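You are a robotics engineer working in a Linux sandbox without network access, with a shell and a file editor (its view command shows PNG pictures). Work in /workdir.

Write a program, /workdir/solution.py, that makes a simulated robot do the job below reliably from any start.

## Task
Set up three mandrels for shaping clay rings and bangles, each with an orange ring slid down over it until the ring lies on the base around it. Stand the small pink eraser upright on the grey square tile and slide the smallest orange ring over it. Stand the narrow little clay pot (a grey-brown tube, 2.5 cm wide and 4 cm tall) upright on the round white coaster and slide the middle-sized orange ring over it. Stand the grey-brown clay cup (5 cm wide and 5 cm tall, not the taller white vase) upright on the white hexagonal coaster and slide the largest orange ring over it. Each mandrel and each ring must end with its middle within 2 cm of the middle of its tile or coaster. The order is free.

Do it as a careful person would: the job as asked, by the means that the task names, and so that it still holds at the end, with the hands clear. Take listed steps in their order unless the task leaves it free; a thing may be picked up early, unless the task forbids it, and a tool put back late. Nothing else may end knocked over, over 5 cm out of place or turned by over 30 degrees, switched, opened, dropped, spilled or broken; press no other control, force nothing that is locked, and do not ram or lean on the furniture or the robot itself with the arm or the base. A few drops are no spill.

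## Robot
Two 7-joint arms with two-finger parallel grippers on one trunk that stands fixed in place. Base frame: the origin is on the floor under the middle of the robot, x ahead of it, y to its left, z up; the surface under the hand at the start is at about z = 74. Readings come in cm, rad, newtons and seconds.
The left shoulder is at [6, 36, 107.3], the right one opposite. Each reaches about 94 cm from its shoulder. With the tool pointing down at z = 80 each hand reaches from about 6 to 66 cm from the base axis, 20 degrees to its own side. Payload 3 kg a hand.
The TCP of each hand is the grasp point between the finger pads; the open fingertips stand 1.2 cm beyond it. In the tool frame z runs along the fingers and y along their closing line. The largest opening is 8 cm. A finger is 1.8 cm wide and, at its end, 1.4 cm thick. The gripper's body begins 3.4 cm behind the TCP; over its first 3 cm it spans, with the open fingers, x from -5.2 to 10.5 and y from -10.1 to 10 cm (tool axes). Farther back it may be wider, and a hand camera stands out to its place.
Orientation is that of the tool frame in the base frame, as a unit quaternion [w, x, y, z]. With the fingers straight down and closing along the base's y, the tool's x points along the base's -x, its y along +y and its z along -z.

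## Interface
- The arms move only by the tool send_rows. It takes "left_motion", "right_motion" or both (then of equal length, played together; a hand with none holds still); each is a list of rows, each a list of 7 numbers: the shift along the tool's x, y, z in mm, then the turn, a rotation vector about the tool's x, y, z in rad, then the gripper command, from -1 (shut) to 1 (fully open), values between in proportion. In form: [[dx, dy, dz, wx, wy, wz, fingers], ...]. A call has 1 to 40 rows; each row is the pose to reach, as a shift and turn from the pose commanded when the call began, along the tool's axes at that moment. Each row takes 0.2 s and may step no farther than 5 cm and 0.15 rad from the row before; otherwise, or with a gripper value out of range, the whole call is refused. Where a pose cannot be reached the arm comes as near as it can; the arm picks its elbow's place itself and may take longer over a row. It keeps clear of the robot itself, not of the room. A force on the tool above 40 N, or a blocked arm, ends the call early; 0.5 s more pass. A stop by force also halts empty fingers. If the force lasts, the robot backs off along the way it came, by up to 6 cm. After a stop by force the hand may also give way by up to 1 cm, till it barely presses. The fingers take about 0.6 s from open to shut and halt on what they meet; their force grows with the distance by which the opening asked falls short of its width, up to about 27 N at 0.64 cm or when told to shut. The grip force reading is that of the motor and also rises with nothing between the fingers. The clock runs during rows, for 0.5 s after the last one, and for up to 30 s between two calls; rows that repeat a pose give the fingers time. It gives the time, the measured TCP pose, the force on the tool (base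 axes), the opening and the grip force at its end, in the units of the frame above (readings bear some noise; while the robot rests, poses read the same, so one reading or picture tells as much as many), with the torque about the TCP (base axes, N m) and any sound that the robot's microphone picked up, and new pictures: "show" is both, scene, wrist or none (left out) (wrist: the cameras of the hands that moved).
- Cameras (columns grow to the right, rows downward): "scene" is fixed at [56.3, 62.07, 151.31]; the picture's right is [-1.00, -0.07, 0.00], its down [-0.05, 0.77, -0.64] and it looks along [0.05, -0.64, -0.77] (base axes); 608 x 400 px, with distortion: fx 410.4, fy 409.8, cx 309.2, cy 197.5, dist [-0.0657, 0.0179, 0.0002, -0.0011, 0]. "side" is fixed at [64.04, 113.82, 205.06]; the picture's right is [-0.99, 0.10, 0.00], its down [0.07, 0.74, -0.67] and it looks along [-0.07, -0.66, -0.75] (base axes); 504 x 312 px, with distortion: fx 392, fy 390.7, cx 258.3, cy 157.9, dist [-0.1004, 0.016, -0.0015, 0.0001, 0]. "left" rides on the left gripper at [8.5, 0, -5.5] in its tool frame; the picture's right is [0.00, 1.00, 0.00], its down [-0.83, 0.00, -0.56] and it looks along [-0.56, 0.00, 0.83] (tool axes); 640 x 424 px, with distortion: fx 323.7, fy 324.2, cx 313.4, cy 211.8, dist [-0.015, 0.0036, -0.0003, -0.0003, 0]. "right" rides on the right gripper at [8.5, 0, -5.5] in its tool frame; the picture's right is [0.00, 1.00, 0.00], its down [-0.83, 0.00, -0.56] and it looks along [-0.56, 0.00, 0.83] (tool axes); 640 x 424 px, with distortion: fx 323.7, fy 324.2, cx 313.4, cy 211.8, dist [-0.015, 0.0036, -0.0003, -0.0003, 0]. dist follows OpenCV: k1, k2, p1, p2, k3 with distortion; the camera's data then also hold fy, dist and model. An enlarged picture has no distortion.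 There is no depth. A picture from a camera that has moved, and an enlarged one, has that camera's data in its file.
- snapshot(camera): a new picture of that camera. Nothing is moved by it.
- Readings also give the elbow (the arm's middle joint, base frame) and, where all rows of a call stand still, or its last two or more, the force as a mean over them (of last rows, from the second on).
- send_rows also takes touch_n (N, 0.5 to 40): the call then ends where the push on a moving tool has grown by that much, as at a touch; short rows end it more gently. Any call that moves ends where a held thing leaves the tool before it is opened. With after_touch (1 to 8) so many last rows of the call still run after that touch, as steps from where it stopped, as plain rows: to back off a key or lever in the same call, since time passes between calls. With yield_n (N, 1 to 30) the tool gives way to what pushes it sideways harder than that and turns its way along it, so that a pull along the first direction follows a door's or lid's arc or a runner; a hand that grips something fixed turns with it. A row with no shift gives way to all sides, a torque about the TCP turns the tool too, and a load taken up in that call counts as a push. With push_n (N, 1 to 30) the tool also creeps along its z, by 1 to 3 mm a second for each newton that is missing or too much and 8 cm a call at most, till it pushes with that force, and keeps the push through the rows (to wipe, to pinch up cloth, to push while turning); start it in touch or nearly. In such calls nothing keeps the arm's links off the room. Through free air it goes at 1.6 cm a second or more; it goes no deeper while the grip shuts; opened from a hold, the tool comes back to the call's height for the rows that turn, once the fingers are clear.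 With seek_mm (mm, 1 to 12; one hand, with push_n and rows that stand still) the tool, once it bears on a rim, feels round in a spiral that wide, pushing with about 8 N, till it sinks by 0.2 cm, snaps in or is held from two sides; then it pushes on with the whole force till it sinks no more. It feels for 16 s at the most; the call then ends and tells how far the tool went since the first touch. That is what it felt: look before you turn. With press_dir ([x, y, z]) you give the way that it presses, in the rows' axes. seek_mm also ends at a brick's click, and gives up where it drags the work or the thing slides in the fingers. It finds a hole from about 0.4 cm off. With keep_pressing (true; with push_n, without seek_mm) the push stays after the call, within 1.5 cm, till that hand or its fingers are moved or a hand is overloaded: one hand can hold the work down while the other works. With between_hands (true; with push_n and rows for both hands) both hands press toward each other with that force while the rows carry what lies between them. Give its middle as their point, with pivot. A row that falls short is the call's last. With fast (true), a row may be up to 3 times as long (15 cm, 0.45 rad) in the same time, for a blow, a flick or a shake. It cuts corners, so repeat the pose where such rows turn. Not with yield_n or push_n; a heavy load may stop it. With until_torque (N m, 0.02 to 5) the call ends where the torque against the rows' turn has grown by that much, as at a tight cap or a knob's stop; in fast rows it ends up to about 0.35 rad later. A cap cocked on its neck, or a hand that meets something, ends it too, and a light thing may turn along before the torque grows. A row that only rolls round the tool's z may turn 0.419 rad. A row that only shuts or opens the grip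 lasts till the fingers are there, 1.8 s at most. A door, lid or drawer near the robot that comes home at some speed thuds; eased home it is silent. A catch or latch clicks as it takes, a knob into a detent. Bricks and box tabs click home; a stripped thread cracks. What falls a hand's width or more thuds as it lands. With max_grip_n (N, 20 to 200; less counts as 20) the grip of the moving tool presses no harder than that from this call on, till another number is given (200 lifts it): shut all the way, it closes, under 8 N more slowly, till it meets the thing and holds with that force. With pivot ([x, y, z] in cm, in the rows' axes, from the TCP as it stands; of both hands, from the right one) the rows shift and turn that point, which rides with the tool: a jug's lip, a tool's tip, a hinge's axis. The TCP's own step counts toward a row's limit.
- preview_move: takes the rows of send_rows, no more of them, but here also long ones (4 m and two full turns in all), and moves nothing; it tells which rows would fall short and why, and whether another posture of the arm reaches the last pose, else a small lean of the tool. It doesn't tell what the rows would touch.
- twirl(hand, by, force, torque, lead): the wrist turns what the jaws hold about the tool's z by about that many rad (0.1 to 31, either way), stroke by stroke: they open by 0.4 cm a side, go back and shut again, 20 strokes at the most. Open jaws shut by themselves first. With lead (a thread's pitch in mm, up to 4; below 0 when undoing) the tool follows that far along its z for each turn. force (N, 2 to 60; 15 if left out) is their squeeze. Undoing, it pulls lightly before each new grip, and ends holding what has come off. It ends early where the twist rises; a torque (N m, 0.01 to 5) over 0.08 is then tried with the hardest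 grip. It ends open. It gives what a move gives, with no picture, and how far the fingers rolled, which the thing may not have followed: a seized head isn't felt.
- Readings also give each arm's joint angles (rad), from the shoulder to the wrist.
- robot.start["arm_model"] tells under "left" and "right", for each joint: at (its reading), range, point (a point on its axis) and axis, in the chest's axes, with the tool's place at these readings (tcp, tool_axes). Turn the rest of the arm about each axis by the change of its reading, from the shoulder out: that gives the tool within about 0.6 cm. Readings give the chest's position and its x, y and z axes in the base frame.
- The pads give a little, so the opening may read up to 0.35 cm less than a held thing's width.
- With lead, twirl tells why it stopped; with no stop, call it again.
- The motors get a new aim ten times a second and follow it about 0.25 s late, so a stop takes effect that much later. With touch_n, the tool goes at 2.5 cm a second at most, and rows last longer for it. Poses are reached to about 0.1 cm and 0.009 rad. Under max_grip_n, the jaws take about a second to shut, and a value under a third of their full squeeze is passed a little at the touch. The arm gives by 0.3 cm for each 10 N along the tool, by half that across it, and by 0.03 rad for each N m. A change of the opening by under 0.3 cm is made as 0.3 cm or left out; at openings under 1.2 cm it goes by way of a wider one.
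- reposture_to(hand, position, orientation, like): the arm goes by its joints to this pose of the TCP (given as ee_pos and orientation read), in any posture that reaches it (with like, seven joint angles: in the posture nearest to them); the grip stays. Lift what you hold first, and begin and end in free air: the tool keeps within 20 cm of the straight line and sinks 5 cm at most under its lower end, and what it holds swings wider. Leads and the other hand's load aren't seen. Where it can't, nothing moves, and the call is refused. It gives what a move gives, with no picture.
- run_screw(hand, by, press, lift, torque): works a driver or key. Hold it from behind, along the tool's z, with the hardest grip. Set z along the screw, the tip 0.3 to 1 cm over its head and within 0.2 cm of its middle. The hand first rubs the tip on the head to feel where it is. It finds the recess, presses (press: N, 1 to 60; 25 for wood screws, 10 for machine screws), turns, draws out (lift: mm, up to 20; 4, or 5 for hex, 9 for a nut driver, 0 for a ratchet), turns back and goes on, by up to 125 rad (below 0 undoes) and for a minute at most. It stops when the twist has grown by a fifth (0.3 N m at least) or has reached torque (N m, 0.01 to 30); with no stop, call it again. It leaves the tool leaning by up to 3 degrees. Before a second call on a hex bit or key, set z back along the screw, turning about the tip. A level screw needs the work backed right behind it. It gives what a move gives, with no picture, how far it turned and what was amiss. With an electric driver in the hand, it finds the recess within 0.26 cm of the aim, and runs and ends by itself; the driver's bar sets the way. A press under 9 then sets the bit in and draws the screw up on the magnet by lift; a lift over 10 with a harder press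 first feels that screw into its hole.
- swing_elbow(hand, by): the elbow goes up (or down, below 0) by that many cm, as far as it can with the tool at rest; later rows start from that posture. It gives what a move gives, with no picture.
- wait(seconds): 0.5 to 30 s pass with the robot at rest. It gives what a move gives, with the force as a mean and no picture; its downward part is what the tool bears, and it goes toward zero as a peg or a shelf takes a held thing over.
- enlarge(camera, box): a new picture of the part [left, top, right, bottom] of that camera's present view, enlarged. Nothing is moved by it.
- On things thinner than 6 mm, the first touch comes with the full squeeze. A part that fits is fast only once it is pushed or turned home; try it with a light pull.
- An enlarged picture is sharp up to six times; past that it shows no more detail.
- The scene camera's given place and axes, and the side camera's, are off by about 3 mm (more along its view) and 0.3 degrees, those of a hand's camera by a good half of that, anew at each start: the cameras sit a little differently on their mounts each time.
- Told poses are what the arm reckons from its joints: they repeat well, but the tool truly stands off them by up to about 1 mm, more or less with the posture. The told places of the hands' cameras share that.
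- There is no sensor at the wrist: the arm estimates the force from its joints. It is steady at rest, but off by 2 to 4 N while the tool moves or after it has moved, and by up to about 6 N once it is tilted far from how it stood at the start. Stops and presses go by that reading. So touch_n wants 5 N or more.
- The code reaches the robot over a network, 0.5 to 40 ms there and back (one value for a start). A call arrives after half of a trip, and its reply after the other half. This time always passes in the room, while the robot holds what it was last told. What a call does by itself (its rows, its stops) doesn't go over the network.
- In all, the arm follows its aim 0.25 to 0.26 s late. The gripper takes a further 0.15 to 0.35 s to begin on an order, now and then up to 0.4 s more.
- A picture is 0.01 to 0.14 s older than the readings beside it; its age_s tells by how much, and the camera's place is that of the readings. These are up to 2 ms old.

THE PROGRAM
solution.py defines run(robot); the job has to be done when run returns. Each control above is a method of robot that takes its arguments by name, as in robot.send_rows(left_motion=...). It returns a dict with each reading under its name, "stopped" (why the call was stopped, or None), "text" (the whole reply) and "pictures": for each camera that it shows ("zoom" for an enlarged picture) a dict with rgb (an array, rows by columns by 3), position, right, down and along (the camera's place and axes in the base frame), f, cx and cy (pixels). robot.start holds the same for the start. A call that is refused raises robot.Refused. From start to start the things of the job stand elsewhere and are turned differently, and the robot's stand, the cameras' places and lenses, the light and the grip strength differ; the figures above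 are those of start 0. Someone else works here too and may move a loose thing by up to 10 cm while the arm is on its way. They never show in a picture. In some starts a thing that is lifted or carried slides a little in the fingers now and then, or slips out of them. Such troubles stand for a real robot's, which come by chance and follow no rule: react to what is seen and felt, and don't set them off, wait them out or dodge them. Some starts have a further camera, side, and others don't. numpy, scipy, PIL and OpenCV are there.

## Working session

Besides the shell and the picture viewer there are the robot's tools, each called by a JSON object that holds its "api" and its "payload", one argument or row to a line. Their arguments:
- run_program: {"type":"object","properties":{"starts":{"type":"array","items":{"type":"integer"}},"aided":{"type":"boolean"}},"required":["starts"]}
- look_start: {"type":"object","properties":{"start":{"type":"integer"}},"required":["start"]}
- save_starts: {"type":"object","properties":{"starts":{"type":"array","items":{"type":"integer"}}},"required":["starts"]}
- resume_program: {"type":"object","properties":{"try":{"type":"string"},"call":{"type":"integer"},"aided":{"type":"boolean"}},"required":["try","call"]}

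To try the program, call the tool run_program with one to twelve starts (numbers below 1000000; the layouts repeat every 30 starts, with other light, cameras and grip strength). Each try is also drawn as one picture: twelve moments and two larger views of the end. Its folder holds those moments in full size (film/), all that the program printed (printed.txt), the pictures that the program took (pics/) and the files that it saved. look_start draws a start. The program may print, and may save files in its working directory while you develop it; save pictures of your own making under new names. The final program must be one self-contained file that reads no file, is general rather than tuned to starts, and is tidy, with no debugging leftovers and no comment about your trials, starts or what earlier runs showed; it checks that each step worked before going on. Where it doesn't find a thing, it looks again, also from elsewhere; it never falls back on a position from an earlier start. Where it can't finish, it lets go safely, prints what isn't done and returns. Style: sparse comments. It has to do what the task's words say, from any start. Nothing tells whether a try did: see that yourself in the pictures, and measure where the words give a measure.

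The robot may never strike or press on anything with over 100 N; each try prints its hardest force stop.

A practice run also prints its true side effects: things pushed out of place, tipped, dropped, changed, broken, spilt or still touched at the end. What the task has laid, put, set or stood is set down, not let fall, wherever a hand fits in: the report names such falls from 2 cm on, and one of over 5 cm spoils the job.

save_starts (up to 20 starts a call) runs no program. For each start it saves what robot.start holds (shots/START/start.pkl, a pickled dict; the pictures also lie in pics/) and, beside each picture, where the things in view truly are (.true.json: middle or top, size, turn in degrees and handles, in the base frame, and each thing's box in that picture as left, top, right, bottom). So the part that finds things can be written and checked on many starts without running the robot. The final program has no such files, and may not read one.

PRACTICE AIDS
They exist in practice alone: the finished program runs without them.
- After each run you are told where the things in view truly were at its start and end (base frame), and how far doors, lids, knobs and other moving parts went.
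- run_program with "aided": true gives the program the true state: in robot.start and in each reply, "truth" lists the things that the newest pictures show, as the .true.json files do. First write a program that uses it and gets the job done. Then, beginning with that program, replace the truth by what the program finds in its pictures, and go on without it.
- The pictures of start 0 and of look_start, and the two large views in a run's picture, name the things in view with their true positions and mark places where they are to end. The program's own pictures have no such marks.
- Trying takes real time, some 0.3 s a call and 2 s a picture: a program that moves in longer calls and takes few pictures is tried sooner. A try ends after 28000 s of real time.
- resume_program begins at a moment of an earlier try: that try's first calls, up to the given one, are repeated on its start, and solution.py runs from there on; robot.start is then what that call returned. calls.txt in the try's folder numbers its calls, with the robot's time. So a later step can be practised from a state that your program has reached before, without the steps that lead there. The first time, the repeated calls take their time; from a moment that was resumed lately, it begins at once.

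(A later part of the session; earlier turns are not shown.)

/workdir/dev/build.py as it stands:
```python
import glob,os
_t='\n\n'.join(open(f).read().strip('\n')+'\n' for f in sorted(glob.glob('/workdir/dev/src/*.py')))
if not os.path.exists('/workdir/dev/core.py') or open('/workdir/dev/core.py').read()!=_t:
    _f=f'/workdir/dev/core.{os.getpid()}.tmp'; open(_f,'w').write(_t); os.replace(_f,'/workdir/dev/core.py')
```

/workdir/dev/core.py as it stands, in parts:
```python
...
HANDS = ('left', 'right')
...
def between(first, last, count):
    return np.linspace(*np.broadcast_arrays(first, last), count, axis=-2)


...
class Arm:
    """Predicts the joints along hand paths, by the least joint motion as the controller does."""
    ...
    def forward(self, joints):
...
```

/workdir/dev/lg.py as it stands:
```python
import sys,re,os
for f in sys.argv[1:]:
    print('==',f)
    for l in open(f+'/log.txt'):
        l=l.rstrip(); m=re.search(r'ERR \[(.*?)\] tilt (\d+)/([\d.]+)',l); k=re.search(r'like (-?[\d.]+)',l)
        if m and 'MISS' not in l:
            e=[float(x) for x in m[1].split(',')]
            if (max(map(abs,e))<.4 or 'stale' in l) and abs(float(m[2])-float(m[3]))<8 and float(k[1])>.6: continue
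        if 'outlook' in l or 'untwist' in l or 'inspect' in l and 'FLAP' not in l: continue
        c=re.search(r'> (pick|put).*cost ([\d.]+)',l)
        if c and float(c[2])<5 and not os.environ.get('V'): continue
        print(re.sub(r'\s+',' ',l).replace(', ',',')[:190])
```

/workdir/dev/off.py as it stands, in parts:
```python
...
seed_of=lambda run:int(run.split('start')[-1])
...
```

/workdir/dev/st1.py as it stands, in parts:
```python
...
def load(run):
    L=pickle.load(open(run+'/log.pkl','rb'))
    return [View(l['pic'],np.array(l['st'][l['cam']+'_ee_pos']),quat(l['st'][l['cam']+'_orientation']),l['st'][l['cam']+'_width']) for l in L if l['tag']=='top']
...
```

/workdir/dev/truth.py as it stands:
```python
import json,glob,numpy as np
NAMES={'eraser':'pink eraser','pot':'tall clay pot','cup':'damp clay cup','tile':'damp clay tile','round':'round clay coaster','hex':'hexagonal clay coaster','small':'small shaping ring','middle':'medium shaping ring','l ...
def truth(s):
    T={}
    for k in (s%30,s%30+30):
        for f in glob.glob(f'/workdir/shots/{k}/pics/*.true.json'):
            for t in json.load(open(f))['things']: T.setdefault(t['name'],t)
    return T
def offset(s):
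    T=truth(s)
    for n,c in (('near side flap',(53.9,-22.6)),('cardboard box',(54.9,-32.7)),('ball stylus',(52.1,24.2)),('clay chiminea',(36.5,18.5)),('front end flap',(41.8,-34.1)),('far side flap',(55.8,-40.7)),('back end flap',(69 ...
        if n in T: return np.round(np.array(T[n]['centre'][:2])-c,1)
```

```bash
cd /workdir && cat > dev/t_self.py <<'E'
from off import *
def skel(A,q):
    p,a,piv,h=A.forward(np.array([q])); piv=piv[0]; return np.vstack([piv[1]-[0,0,30],piv[1],piv[2],piv[3],piv[4],piv[6],p[0]-a[0][:,2]*8,p[0]])
for run in sys.argv[1:]:
    run='runs/'+run; M=pickle.load(open(run+'/moves.pkl','rb')); s=seed_of(run); S=pickle.load(open(f'shots/{s%30}/start.pkl','rb'))
    A={h:Arm(S['arm_model'][h],np.array(S['chest position']),np.array(S['chest axes'])) for h in HANDS}
    ns=[int(l[1:].split()[0]) for l in open(run+'/log.txt') if 'other arm' in l]
    for m in M:
        if m[0] in ns:
            st=m[3]; L,R=(skel(A[h],st[h+'_joint angles']) for h in HANDS)
            l,r=(between(k[:-1],k[1:],10) for k in(L,R)); d=np.linalg.norm(l[:,:,None,None]-r,axis=-1); i=np.unravel_index(d.argmin(),d.shape)
            print(m[0],np.round(st['left_ee_pos']),np.round(st['left_joint angles'],1),'d',d.min().round(1),i,l[i[:2]].round(),r[i[2:]].round(),d.min((0,1,3)).round())
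print(A['left'].pivots,R)
E
python3 dev/t_self.py 019_start312 019_start329 019_start315 | sed 's/np.int64//g'; python3 dev/lg.py runs/019_start312 | sed -n '30,60p' | cut -c1-220;  python3 dev/lg.py runs/019_start312 | grep -v "fell short\|> put\|at its end"|tail -n +24|cut -c1-200
```

```text
143 [ 29. -28.  94.] [ 0.8  0.7  0.7  1.6 -0.8  1.2  2. ] d 21.2 ((4), (9), (0), (8)) [ 26. -29. 104.] [  6. -36. 104.] [21. 21. 35. 32. 41. 41. 40.]
149 [ 27. -32.  93.] [ 0.8  1.2  1.1  0.9 -1.   1.8 -0.1] d 20.6 ((4), (8), (0), (8)) [ 27. -34. 104.] [  6. -36. 104.] [21. 21. 32. 26. 33. 37. 35.]
158 [ 30. -24.  93.] [-1.6 -0.5  2.8  1.8  0.   0.9  1.7] d 24.8 ((4), (6), (0), (9)) [ 27. -23. 107.] [  6. -36. 107.] [25. 25. 37. 36. 43. 44. 42.]
168 [ 27. -28.  93.] [ 0.5  1.5  1.7  1.3 -1.6  2.  -0.2] d 20.1 ((4), (9), (0), (7)) [ 25. -31. 102.] [  6. -36. 101.] [20. 21. 33. 30. 38. 41. 39.]
101 [ 28. -26.  85.] [ 0.5  1.2  1.3  1.6 -1.5  1.6 -0.6] d 20.0 ((4), (9), (0), (5)) [ 24. -28.  94.] [  6. -36.  94.] [20. 22. 40. 37. 45. 46. 44.]
102 [ 28. -26.  88.] [ 0.4  1.2  1.3  1.6 -1.4  1.6 -0.7] d 20.1 ((4), (9), (0), (6)) [ 24. -28.  97.] [  6. -36.  97.] [20. 22. 38. 35. 44. 45. 43.]
85 [ 26. -29.  85.] [ 0.7  0.9  0.8  1.6 -1.   1.1 -1. ] d 18.4 ((4), (9), (0), (5)) [ 23. -30.  95.] [  6. -36.  94.] [18. 21. 41. 38. 46. 46. 43.]
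86 [ 26. -29.  85.] [ 0.5  1.3  1.3  1.5 -1.5  1.6 -0.6] d 18.9 ((4), (9), (0), (5)) [ 24. -30.  95.] [  6. -36.  94.] [19. 22. 40. 37. 43. 45. 42.]
87 [ 26. -29.  85.] [ 0.5  1.3  1.3  1.5 -1.4  1.5 -0.6] d 18.9 ((4), (9), (0), (5)) [ 24. -30.  95.] [  6. -36.  94.] [19. 22. 40. 37. 43. 45. 42.]
95 [ 26. -29.  85.] [ 0.7  0.8  0.7  1.7 -1.   0.8 -1.4] d 18.8 ((4), (9), (0), (5)) [ 23. -28.  95.] [  6. -36.  94.] [19. 22. 42. 40. 47. 47. 44.]
96 [ 26. -29.  85.] [ 0.7  0.8  0.7  1.7 -1.   0.8 -1.4] d 18.8 ((4), (9), (0), (5)) [ 23. -28.  95.] [  6. -36.  94.] [19. 22. 42. 40. 47. 47. 44.]
97 [ 26. -29.  85.] [ 0.7  0.8  0.7  1.7 -1.   0.8 -1.4] d 18.8 ((4), (9), (0), (5)) [ 23. -28.  95.] [  6. -36.  94.] [19. 22. 42. 40. 47. 47. 44.]
98 [ 26. -29.  85.] [ 0.7  0.8  0.7  1.7 -1.   0.8 -1.4] d 18.8 ((4), (9), (0), (5)) [ 23. -28.  95.] [  6. -36.  94.] [19. 22. 42. 40. 47. 47. 44.]
104 [ 27. -29.  85.] [ 1.4  0.6 -0.1  1.8 -0.5  0.5  1.3] d 19.9 ((4), (9), (0), (5)) [ 24. -28.  95.] [  6. -36.  94.] [20. 23. 42. 43. 48. 47. 44.]
[[  6.02  36.01 107.29]
 [  6.02  36.01 107.29]
 [  6.21  35.98 138.89]
 [ 14.28  34.24 138.84]
 [ 46.54  27.23 117.56]
 [ 46.54  27.23 117.56]
 [ 55.15  25.36 106.87]] [[  6.   -35.99  77.29]
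 [  6.   -35.99 107.29]
 [  0.75 -34.59 138.42]
 [  7.7  -38.81 139.78]
 [ 40.35 -57.65 128.74]
 [ 47.98 -61.93 118.  ]
 [ 47.98 -61.92 116.  ]
 [ 47.95 -61.9  108.  ]]
[264 460s] > put goal(tile,eraser,[0.0,0.0]) left [58.48,-16.38,77.15,-80.0,-39.66] aside 3 cost 44.1
[270 470s] send_rows put {} left hand out of reach,approached as far as the arm can: row 3 (row 3: joint 5,6 at its end (1 is at the shoulder); short by 0.8 cm and 0.0 rad) | the left forear
[270 470s] PRINT Trying again: the hand was stopped on its way.
[270 470s] > look_round [56.27,-13.42,82.96,-80.53,-39.84]
[271 471s] send_rows look_round {} left hand out of reach,approached as far as the arm can: row 3 (row 3: joint 5,6 at its end (1 is at the shoulder); short by 2.3 cm and 0.017 rad) | the le
[271 471s] PRINT Trying again: the hand was stopped on its way.
[271 471s] > look_round [55.92,-13.53,86.48,-80.68,-40.08]
[272 473s] send_rows look_round {} the left forearm leant on something,up to 5 N | hardest press of base,trunk or arm so far: 33 N
[273 474s] reposture_to look_round {'hand': 'left','position': [48.85,-4.84,81.14],'orientation': [0.261,0.607,0.717,-0.222],'like': [-0.015131091982196539,0.8619023370949579,0.5266666666666
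[274 476s] send_rows look_round {} hardest press of base,trunk or arm so far: 33 N
[275 477s] reposture_to look_round {'hand': 'left','position': [40.64,5.39,84.71],'orientation': [0.262,0.607,0.717,-0.222],'like': [-0.4966142915483459,0.7060032843075912,0.8754166666666666
[276 479s] send_rows look_round {} hardest press of base,trunk or arm so far: 33 N
[277 480s] reposture_to look_round {'hand': 'left','position': [31.91,16.4,88.62],'orientation': [0.261,0.607,0.717,-0.222],'like': [-1.2779136374451365,0.6088832360763818,1.1650833333333332
[278 483s] send_rows look_round {} hardest press of base,trunk or arm so far: 33 N
[279 484s] reposture_to look_round {'hand': 'left','position': [33.33,14.11,87.9],'orientation': [0.191,0.638,0.727,-0.165],'like': [-0.40510882854381214,0.16195531603573973,0.55591666666666
[280 486s] send_rows look_round {} hardest press of base,trunk or arm so far: 33 N
[281 487s] send_rows look_round {} left hand out of reach,approached as far as the arm can: row 2 (row 2: joint 5,6,7 at its end (1 is at the shoulder); short by 1.2 cm and 0.035 rad) | hard
[281 487s] PRINT Trying again: an arm fell short.
[281 487s] > put goal(tile,eraser,[0.0,0.0]) left [58.53,-16.37,77.15,-90.0,-39.66] aside 3 cost 58.2
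[282 489s] send_rows put {} hardest press of base,trunk or arm so far: 33 N
[283 491s] send_rows put {} left hand out of reach,approached as far as the arm can: row 6 (row 6: joint 5,6 at its end (1 is at the shoulder); short by 1.2 cm and 0.017 rad) | hardest press
[283 491s] PRINT Trying again: an arm fell short.
[284 493s] send_rows put {} hardest press of base,trunk or arm so far: 33 N
[285 494s] send_rows put {} hardest press of base,trunk or arm so far: 33 N
[287 497s] send_rows put {'touch_n': 9} hardest press of base,trunk or arm so far: 33 N
[289 498s] send_rows put {} hardest press of base,trunk or arm so far: 33 N
[290 500s] send_rows put {'touch_n': 9} hardest press of base,trunk or arm so far: 33 N | stopped in row 3 (left hand): the force on the tool changed by as much as was asked; the commanded p
[291 500s] load [0.38,-0.04,0.64] up -25 w 3.28 like 0.42 ERR [-0.01,0.03,-0.14] tilt 7/2
[292 501s] send_rows put {} hardest press of base,trunk or arm so far: 33 N
[293 502s] send_rows put {} hardest press of base,trunk or arm so far: 33 N
[294 502s] find small 1 small@[36.44,-5.46,75.0] like 0.51 ERR [-0.06,-0.16,-0.2] tilt 0/1
[271 471s] > look_round [55.92,-13.53,86.48,-80.68,-40.08]
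[272 473s] send_rows look_round {} the left forearm leant on something,up to 5 N | hardest press of base,trunk or arm so far: 33 N
[273 474s] reposture_to look_round {'hand': 'left','position': [48.85,-4.84,81.14],'orientation': [0.261,0.607,0.717,-0.222],'like': [-0.015131091982196539,0.8619023370949579,0.5266666666666
[274 476s] send_rows look_round {} hardest press of base,trunk or arm so far: 33 N
[275 477s] reposture_to look_round {'hand': 'left','position': [40.64,5.39,84.71],'orientation': [0.262,0.607,0.717,-0.222],'like': [-0.4966142915483459,0.7060032843075912,0.8754166666666666
[276 479s] send_rows look_round {} hardest press of base,trunk or arm so far: 33 N
[277 480s] reposture_to look_round {'hand': 'left','position': [31.91,16.4,88.62],'orientation': [0.261,0.607,0.717,-0.222],'like': [-1.2779136374451365,0.6088832360763818,1.1650833333333332
[278 483s] send_rows look_round {} hardest press of base,trunk or arm so far: 33 N
[279 484s] reposture_to look_round {'hand': 'left','position': [33.33,14.11,87.9],'orientation': [0.191,0.638,0.727,-0.165],'like': [-0.40510882854381214,0.16195531603573973,0.55591666666666
[280 486s] send_rows look_round {} hardest press of base,trunk or arm so far: 33 N
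[282 489s] send_rows put {} hardest press of base,trunk or arm so far: 33 N
[284 493s] send_rows put {} hardest press of base,trunk or arm so far: 33 N
[285 494s] send_rows put {} hardest press of base,trunk or arm so far: 33 N
[287 497s] send_rows put {'touch_n': 9} hardest press of base,trunk or arm so far: 33 N
[289 498s] send_rows put {} hardest press of base,trunk or arm so far: 33 N
[290 500s] send_rows put {'touch_n': 9} hardest press of base,trunk or arm so far: 33 N | stopped in row 3 (left hand): the force on the tool changed by as much as was asked; the commanded p
[291 500s] load [0.38,-0.04,0.64] up -25 w 3.28 like 0.42 ERR [-0.01,0.03,-0.14] tilt 7/2
[292 501s] send_rows put {} hardest press of base,trunk or arm so far: 33 N
[293 502s] send_rows put {} hardest press of base,trunk or arm so far: 33 N
[294 502s] find small 1 small@[36.44,-5.46,75.0] like 0.51 ERR [-0.06,-0.16,-0.2] tilt 0/1
[297 510s] > pick small right [36.51,-5.64,75.79,-70.0,34.0] aside 0 cost 5.2
[298 512s] > pick small right [36.25,-5.43,75.79,170.0,34.0] aside 0 cost 6.2
[299 514s] > pick small right [36.44,-5.27,75.79,90.0,34.0] aside 0 cost 8.8
[304 526s] > pick small right [36.64,-5.43,75.79,10.0,34.0] aside 0 cost 12.0
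[305 528s] > pick small left [36.26,-5.39,75.79,-200.0,34.0] aside 0 cost 5.6
[306 530s] > pick small right [36.44,-5.66,75.79,-90.0,34.0] aside 0 cost 14.8
[307 532s] > pick small left [36.54,-5.63,75.79,-60.0,34.0] aside 0 cost 7.9
[308 534s] > pick small left [36.63,-5.39,75.79,20.0,34.0] aside 0 cost 9.6
[309 536s] > pick small left [36.44,-5.27,75.79,90.0,34.0] aside 0 cost 9.7
[310 538s] > pick small right [36.25,-5.43,75.79,170.0,34.0] aside 0 cost 21.2
[311 540s] > pick small right [36.59,-5.59,75.79,-40.0,34.0] aside 0 cost 21.8
[312 543s] > pick small left [36.32,-5.61,75.79,-130.0,34.0] aside 0 cost 14.8
[313 545s] > pick small right [36.51,-5.28,75.79,70.0,34.0] aside 0 cost 22.3
[314 547s] > pick small right [36.34,-5.29,75.79,120.0,34.0] aside 0 cost 24.6
[316 552s] send_rows pick {} hardest press of base,trunk or arm so far: 33 N
[317 554s] reposture_to pick {'hand': 'left','position': [33.93,3.8,87.09],'orientation': [0.129,0.792,0.569,-0.179],'like': [0.30783924822540065,0.3946715074367551,0.2354166666666667,2.2372
[318 555s] send_rows pick {} hardest press of base,trunk or arm so far: 33 N
[320 560s] send_rows pick {'touch_n': 9} hardest press of base,trunk or arm so far: 33 N
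[321 561s] send_rows pick {} hardest press of base,trunk or arm so far: 33 N
[322 561s] load [0.07,0.06,0.61] up -29 w 3.32 like 0.47 ERR [0.04,-0.18,0.05] tilt 5/1
[323 562s] send_rows pick {} hardest press of base,trunk or arm so far: 33 N
[324 564s] send_rows put {} hardest press of base,trunk or arm so far: 33 N
[326 568s] send_rows put {} hardest press of base,trunk or arm so far: 33 N
[327 570s] reposture_to put {'hand': 'left','position': [45.34,4.6,81.62],'orientation': [0.204,0.693,0.657,-0.214],'like': [0.0397151212693542,0.6926324432384943,0.29924999999999996,2.04381
[328 572s] send_rows put {} hardest press of base,trunk or arm so far: 33 N
[329 574s] send_rows put {} hardest press of base,trunk or arm so far: 33 N
[330 576s] send_rows put {} hardest press of base,trunk or arm so far: 33 N
[331 577s] send_rows put {} hardest press of base,trunk or arm so far: 33 N
[332 578s] reposture_to put {'hand': 'left','position': [36.2,27.33,79.06],'orientation': [0.196,0.703,0.649,-0.212],'like': [-0.4928362631507652,0.5862613028088411,0.19208333333333344,2.501
[333 580s] send_rows put {} hardest press of base,trunk or arm so far: 33 N
[334 582s] send_rows put {} hardest press of base,trunk or arm so far: 33 N
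[336 585s] send_rows put {} hardest press of base,trunk or arm so far: 33 N
[337 586s] reposture_to put {'hand': 'left','position': [50.7,6.01,80.23],'orientation': [0.222,0.671,0.672,-0.223],'like': [0.04862724327287249,0.8033385715604139,0.2314999999999999,1.87242
[338 588s] send_rows put {} hardest press of base,trunk or arm so far: 33 N
[340 591s] send_rows put {} hardest press of base,trunk or arm so far: 33 N
[341 593s] reposture_to put {'hand': 'left','position': [49.57,-0.9,81.96],'orientation': [0.224,0.667,0.674,-0.223],'like': [0.18848567154720014,0.7882011292546637,0.23199999999999993,1.812
[342 594s] send_rows put {} hardest press of base,trunk or arm so far: 33 N
[343 595s] send_rows put {} hardest press of base,trunk or arm so far: 33 N
[345 598s] send_rows put {'touch_n': 9} hardest press of base,trunk or arm so far: 33 N
[347 599s] send_rows put {} hardest press of base,trunk or arm so far: 33 N
[348 600s] send_rows put {'touch_n': 9} hardest press of base,trunk or arm so far: 33 N | stopped in row 3 (left hand): the force on the tool changed by as much as was asked; the commanded p
[349 600s] load [0.28,0.1,0.76] up -20 w 3.32 like 0.53 ERR [0.03,-0.14,-0.09] tilt 5/1
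[350 602s] send_rows put {} hardest press of base,trunk or arm so far: 33 N
[351 603s] send_rows put {} hardest press of base,trunk or arm so far: 33 N
[352 603s] > pick small right [37.18,-5.49,75.79,30.0,34.0] aside 0 cost 26.5
[353 606s] > pick small left [36.82,-5.52,75.79,-200.0,34.0] aside 0 cost 20.3
[354 608s] > leave
[355 609s] PRINT Not done: the pink eraser on the square tile with the smallest ring round it.
[355 609s] END
```

```bash
cd /workdir; ls dev dev/src; wc -l dev/src/*.py; cat dev/src/a_head.py dev/src/b_view.py
```

```text
dev:
D0.pkl
D12.pkl
D13.pkl
D16.pkl
D25.pkl
D26.pkl
D29.pkl
D4.pkl
D5.pkl
D7.pkl
D8.pkl
D9.pkl
__pycache__
base.py
build.py
cache
core.py
ed.py
edge.py
harness.py
ik_test.py
lg.py
m1.png
m2.png
m3.png
ml.py
mont.py
off.py
probe_flap.py
probe_grip.py
probe_hand.py
probe_survey.py
probe_swing.py
sim.py
sim2.py
simall.sh
src
st1.py
st2.py
summ.py
summ.txt
summ2.py
t2.py
t3.py
t_base.py
t_base2.py
t_cal.py
t_cal2.py
t_cand.py
t_cand2.py
t_cart.py
t_ch.py
t_ch2.py
t_ch3.py
t_depth.py
t_find.py
t_find2.py
t_fing.py
t_fit.py
t_flap.py
t_g.py
t_hand.py
t_ik.py
t_j.py
t_loc.py
t_loc2.py
t_loc3.py
t_ph.py
t_plan.py
t_prof.py
t_prof2.py
t_room.py
t_self.py
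t_tile.py
t_true.py
t_v.py
truth.py
vis.py
wrapper.py

dev/src:
a_head.py
b_view.py
bb_find.py
c_room.py
d_arm.py
e_plan.py
f_job.py
  170 dev/src/a_head.py
  154 dev/src/b_view.py
  203 dev/src/bb_find.py
  118 dev/src/c_room.py
  192 dev/src/d_arm.py
  212 dev/src/e_plan.py
  303 dev/src/f_job.py
 1352 total
"""Stand three mandrels on their bases and slide an orange ring down over each.

Lengths are in cm. A pose is [x, y, z, yaw, tilt] in the base frame, angles in degrees: the jaws
close along a level line, and a positive tilt raises the side that carries the hand camera.
"""
import contextlib
import itertools
from dataclasses import dataclass, field, replace

import cv2
import numpy as np
from scipy import ndimage, optimize
from scipy.spatial.transform import Rotation

TABLE = 74.0
BENCH_DEPTH = 44.0
WALL_GAP = 5.0
UP = np.array([0.0, 0.0, 1.0])
PAD = np.array([0.0, 0.0, 0.35])
TINT = np.array([[1, 0, 0], [-1, -1, 0.15], [0, 1, 0]])
HANDS = ('left', 'right')
SIDE = {'left': 1, 'right': -1}


@dataclass(frozen=True)
class Kind:
    """Profile: (radius, level) up the outside. Tint: redness, blueness and lightness, less the bench's."""
    label: str
    profile: tuple
    tint: tuple
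    contrast: float
    bore: float = 0.0
    grip_depth: float = 0.0
    corners: int = 0

    @property
    def radius(self):
        return max(self.profile)[0]

    @property
    def height(self):
        return self.profile[-1][1]


PINK, ORANGE, CLAY = (0.28, -0.06, -0.01), (0.31, -0.22, -0.03), (0, 0.025, -0.05)
GREY, WHITE = (-0.01, 0.02, 0), (-0.08, 0.12, 0.05)
KINDS = {
    'large': Kind('largest ring', ((3.08, 0), (3.24, 1.8), (3.24, 2)), ORANGE, 0.68, 2.96, 0.25),
    'middle': Kind('middle-sized ring', ((2.3, 0), (2.43, 1.8), (2.43, 2)), ORANGE, 0.68, 2.18, 0.5),
    'small': Kind('smallest ring', ((1.57, 0), (1.72, 1.8), (1.72, 2)), ORANGE, 0.68, 1.47, 0.5),
    'cup': Kind('clay cup', ((2.2, 0), (2.42, 4.8), (2.3, 5.0)), CLAY, 0.55, 1.9, 1.3),
    'pot': Kind('clay pot', ((1.11, 0), (1.18, 0.2), (1.2, 3.8), (1.05, 3.95)), CLAY, 0.62, 0.9, 1.1),
    'eraser': Kind('pink eraser', ((0.8, 0), (0.86, 0.6), (0.86, 1.6), (0.65, 2.15), (0.33, 2.4)), PINK, 0.62, 0, 0.85),
    'hex': Kind('hexagonal coaster', ((3.65, 0), (3.8, 0.56), (3.67, 0.7)), WHITE, 0.66, corners=6),
    'round': Kind('round coaster', ((3.52, 0), (3.8, 0.58), (3.7, 0.7)), WHITE, 0.66),
    'tile': Kind('square tile', ((4.45, 0), (4.75, 0.45), (4.62, 0.7)), GREY, 0.47, corners=4),
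}
SETS = (('tile', 'eraser', 'small'), ('round', 'pot', 'middle'), ('hex', 'cup', 'large'))
BASES, MANDRELS, RINGS = zip(*SETS)


class Trouble(Exception):
    """A step went wrong in a way that planning again may mend, after a look round the spot if one is given."""

    def __init__(self, what, spot=None):
        super().__init__(what)
        self.spot = spot


@dataclass(eq=False)
class Thing:
    name: str
    centre: np.ndarray
    axes: np.ndarray = field(default_factory=lambda: np.eye(3))

    @property
    def axis(self):
        return self.axes[:, 2]

    @property
    def kind(self):
        return KINDS[self.name]

    @property
    def upright(self):
        return self.axis[2] > 0.97

    @property
    def rise(self):
        """Height of the middle over the lowest point."""
        steep = min(abs(self.axis[2]), 1.0)
        return steep * self.kind.height / 2 + np.sqrt(1 - steep ** 2) * self.kind.radius

    @property
    def top(self):
        return self.centre[2] + self.rise

    @property
    def foot(self):
        return self.centre[2] - self.rise

    def apart(self, other):
        return np.linalg.norm(self.centre[:2] - other.centre[:2])

    def distance(self, points):
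        local = (points - self.centre) @ self.axes
        across, over = np.hypot(local[..., 0], local[..., 1]), abs(local[..., 2]) - self.kind.height / 2
        out = across - self.kind.radius
        if self.name in RINGS:
            out = np.maximum(out, self.kind.bore - across)
        return np.hypot(np.maximum(out, 0), np.maximum(over, 0)) + np.minimum(np.maximum(out, over), 0)

    def circle(self, radius, level, count=32):
        """The corners of a loop round the axis, at a level over the foot."""
        angle = np.linspace(0, 2 * np.pi, self.kind.corners or count, endpoint=False)
        local = np.column_stack([radius * np.cos(angle), radius * np.sin(angle), 0 * angle + level - self.kind.height / 2])
        return self.centre + local @ self.axes.T

    def carried(self, origin, axes):
        return Thing(self.name, origin + axes @ self.centre, axes @ self.axes)

    def relative(self, origin, axes):
        return Thing(self.name, (self.centre - origin) @ axes, axes.T @ self.axes)


def turning(vector):
    return Rotation.from_rotvec(vector).as_matrix()


def standing(name, spot, floor=TABLE, turn=0.0):
    return Thing(name, np.array([spot[0], spot[1], floor + KINDS[name].height / 2]), turning(turn * UP))


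def lying(name, spot, floor=TABLE, turn=0.0):
    return Thing(name, np.array([spot[0], spot[1], floor + KINDS[name].radius]), turning(turn * UP) @ turning([0, np.pi / 2, 0]))


def unit(vector):
    return vector / (np.linalg.norm(vector, axis=-1, keepdims=True) + 1e-9)


def camera_side(yaw):
    yaw = np.radians(yaw)
    return np.stack([-np.cos(yaw), -np.sin(yaw), np.zeros_like(yaw)], -1)


def tool_axes(poses):
    side, tilt = camera_side(poses[..., 3]), np.radians(poses[..., 4:])
    x, z = side * np.cos(tilt) + UP * np.sin(tilt), side * np.sin(tilt) - UP * np.cos(tilt)
    return np.stack([x, np.cross(z, x), z], -1)


def to_base(poses, points):
    return poses[..., None, :3] + points @ np.swapaxes(tool_axes(poses), -1, -2)


def shifted(poses, shift):
    poses = poses + np.zeros(np.shape(shift)[:-1] + (5,))
    poses[..., :3] += shift
    return poses


def between(first, last, count):
    return np.linspace(*np.broadcast_arrays(first, last), count, axis=-2)


def grid(*axes):
    return np.array(list(itertools.product(*axes)), float)


def edge_cues(log, free, sigma):
    """Three complex maps: the doubled angle of any edge, and the ways in which redness and brightness grow."""
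    log = cv2.GaussianBlur(log, (0, 0), sigma)
    slope = (cv2.Sobel(log, -1, 1, 0) + 1j * cv2.Sobel(log, -1, 0, 1)) * np.float32(np.hypot(sigma, 1) / 8)
    light, red, blue = slope.mean(-1), slope[..., 0] - slope[..., 1], slope[..., 2] - slope[..., 1]
    strength = np.sqrt(abs(light) ** 2 + abs(red) ** 2 + abs(blue) ** 2) + 1e-6
    faint = 0.06 / np.sqrt(sigma, dtype=np.float32)
    cues = [(light ** 2 + red ** 2 + blue ** 2) / (strength * (strength + faint)), red / (abs(red) + 0.04), light / (abs(light) + faint)]
    return (np.array(cues) * free).astype(np.complex64)[..., None].view(np.float32)


class View:
    """An undistorted picture, its camera, and a mask that leaves out the fingers."""

    def __init__(self, picture, eye, wood):
        self.lens = np.array([[picture['f'], 0, picture['cx']],
                              [0, picture.get('fy', picture['f']), picture['cy']], [0, 0, 1]])
        self.rgb = cv2.undistort(picture['rgb'], self.lens, np.array(picture.get('dist', [0.0] * 5)))
        self.eye, self.wood = eye, wood
        self.matrix = self.lens @ np.array([picture['right'], picture['down'], picture['along']])
        self.free = np.pad(np.ones(np.subtract(self.rgb.shape[:2], 6), np.uint8), 3)
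        self.log = np.log(self.rgb.astype(np.float32) + 10)
        self.cue_maps, self.screens = {}, []

    def project(self, points):
        image = (points - self.eye) @ self.matrix.T
        return image[..., :2] / np.maximum(image[..., 2:], 1e-3)

    def sample(self, image, points):
        return cv2.remap(image, self.project(points).astype(np.float32), None, cv2.INTER_LINEAR)

    def cues(self, point, blur):
        """Edge cues at a scale of about so many cm at this point."""
        pixels = blur * self.lens[0, 0] / ((point - self.eye) @ self.matrix[2])
        sigma = 2 ** np.clip(np.rint(np.log2(pixels)), 0, 3)
        if sigma not in self.cue_maps:
            self.cue_maps[sigma] = edge_cues(self.log, self.free, sigma)
        return self.cue_maps[sigma]

    def plane(self, z):
        """Homography from (x, y) at this height to the picture."""
        return np.column_stack([self.matrix[:, :2], self.matrix @ (z * UP - self.eye)])

    def hide(self, points):
        cv2.fillConvexPoly(self.free, cv2.convexHull(self.project(points).astype(np.int32)), 0)

    def hide_fingers(self, origin, axes, width):
        sections = ((1.4, -0.15, 1.6), (-0.7, -0.15, 1.7), (-2.3, 0.7, 2.9), (-3.6, 0.7, 2.9))
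        for side, pair in itertools.product((-1, 1), zip(sections, sections[1:])):
            corners = [[x, side * (width / 2 + y), z] for z, *span in pair for y in span for x in (-1.15, 1.15)]
            self.hide(origin + np.array(corners) @ axes.T)
        return self

    def from_above(self, image, z, corner, shape, cell):
        """An image of this view laid out on a level plane, rows along x and columns along y."""
        cells = np.array([[0, cell, corner[0]], [cell, 0, corner[1]], [0, 0, 1]])
        return cv2.warpPerspective(image, self.plane(z) @ cells, (int(shape[1]), int(shape[0])),
                                   flags=cv2.INTER_LINEAR | cv2.WARP_INVERSE_MAP)


def far_edge(views):
    """The x where the warm wood of the bench gives way to the grey wall."""
    corner, shape, cell = (45.0, -40.0), (325, 450), 0.2
    steps, seen = 0.0, 75.0
    for view in views:
        warmth = view.from_above(view.log[..., 0] - view.log[..., 2], TABLE, corner, shape, cell)
        warmth = ndimage.gaussian_filter(warmth, (0.8, 7))
        free = ndimage.binary_erosion(view.from_above(view.free, TABLE, corner, shape, cell), iterations=5)[2:-2]
        steps = steps + (np.clip(warmth[:-4] - warmth[4:], -0.06, 0.06) * free).sum(1)
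        seen = seen + free.sum(1)
    return corner[0] + (np.argmax(steps / seen) + 3.5) * cell


class Stereo:
    """Heights of the surfaces in overlapping views, by a sweep of level planes at half size."""
    HALF = np.array([[0.5, 0, -0.25], [0, 0.5, -0.25], [0, 0, 1]])

    def __init__(self, views):
        self.views = views
        self.textures = [self.texture(view) for view in views]
        self.heights = [self.sweep(index) for index in range(len(views))]

    @staticmethod
    def texture(view):
        image = cv2.GaussianBlur(cv2.resize(view.log, None, fx=0.5, fy=0.5, interpolation=cv2.INTER_AREA), (0, 0), 0.6)
        free = cv2.erode(view.free, np.ones((3, 3)))[::2, ::2].astype(np.float32)

        def around(values):
            return cv2.GaussianBlur(values * free, (0, 0), 2.5) / (cv2.GaussianBlur(free, (0, 0), 2.5) + 1e-3)

        detail = image.mean(-1) - around(image.mean(-1))
        warmth = image[..., 0] - image[..., 2]
        return np.dstack([detail * free / np.sqrt(around(detail ** 2) + 0.012 ** 2), warmth - np.median(warmth), free])

    def sweep(self, index):
        view, own = self.views[index], self.textures[index]
        over = view.eye[2] - TABLE
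        levels = view.eye[2] - 1 / np.linspace(1 / (over + 1), 1 / (over - 20), 90)
        near = np.argsort([np.linalg.norm(other.eye - view.eye) for other in self.views])[1:6]
        costs = []
        for z in levels:
            back = np.linalg.inv(self.HALF @ view.plane(z))
            best = second = np.full(own.shape[:2], 0.75, np.float32)
            for other in near:
                warped = cv2.warpPerspective(self.textures[other], self.HALF @ self.views[other].plane(z) @ back,
                                             own.shape[1::-1], flags=cv2.INTER_LINEAR | cv2.WARP_INVERSE_MAP)
                error = cv2.absdiff(warped, own)
                cost = np.minimum(error[..., 0], 1.5) * 0.8 + np.minimum(error[..., 1] * 1.5, 0.4)
                cost = cv2.blur(np.where(warped[..., 2] * own[..., 2] > 0.99, cost, np.float32(0.75)), (5, 5))
                best, second = np.minimum(best, cost), np.minimum(second, np.maximum(best, cost))
            costs.append((best + second) / 2)
        costs = np.stack(costs, -1)
        choice = self.smoothed(costs).argmin(-1)
        matched = (np.take_along_axis(costs, choice[..., None], -1)[..., 0] < 0.62) & (own[..., 2] > 0)
        heights = levels[choice]
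        bias = np.median(heights[matched & (abs(heights - TABLE) < 0.95)]) - TABLE
        return np.where(matched, heights - bias * ((view.eye[2] - heights) / over) ** 2, np.nan)

    @staticmethod
    def smoothed(costs, step=0.08, jump=1.2):
        """Semi-global matching along the four picture directions."""
        total = np.zeros_like(costs)
        for axis, way in itertools.product((0, 1), (1, -1)):
            run = np.zeros_like(np.moveaxis(costs, axis, 0)[0])
            for line, sums in zip(np.moveaxis(costs, axis, 0)[::way], np.moveaxis(total, axis, 0)[::way]):
                run -= run.min(-1, keepdims=True)
                best = np.minimum(run, jump)
                best[:, 1:] = np.minimum(best[:, 1:], run[:, :-1] + step)
                best[:, :-1] = np.minimum(best[:, :-1], run[:, 1:] + step)
                run = line + best
                sums += run
        return total

    def votes(self, points):
        """How many views see a surface at each point, and how many see through it."""
        agree = through = 0
        for view, heights in zip(self.views, self.heights):
            column, row = np.clip(np.rint(view.project(points) / 2 - 0.25), 0, np.subtract(heights.shape[::-1], 1)).astype(int).T
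            above = points[:, 2] - heights[row, column]
            agree, through = agree + (abs(above) < 0.7), through + (above > 1.5)
        return agree, through

    def points(self, front):
        found = []
        for view, heights in zip(self.views, self.heights):
            row, column = np.nonzero(np.isfinite(heights))
            rays = np.column_stack([column * 2 + 0.5, row * 2 + 0.5, np.ones(len(row))]) @ np.linalg.inv(view.matrix).T
            points = view.eye + rays * ((heights[row, column] - view.eye[2]) / rays[:, 2])[:, None]
            points = points[view.eye[0] + rays[:, 0] * (TABLE - view.eye[2]) / rays[:, 2] > front]
            agree, through = self.votes(points)
            found.append(points[(agree > 2) & (through < 0.7 * agree) | (agree == 2) & (through == 0) & (points[:, 2] > TABLE + 10)])
        return np.vstack(found)
```

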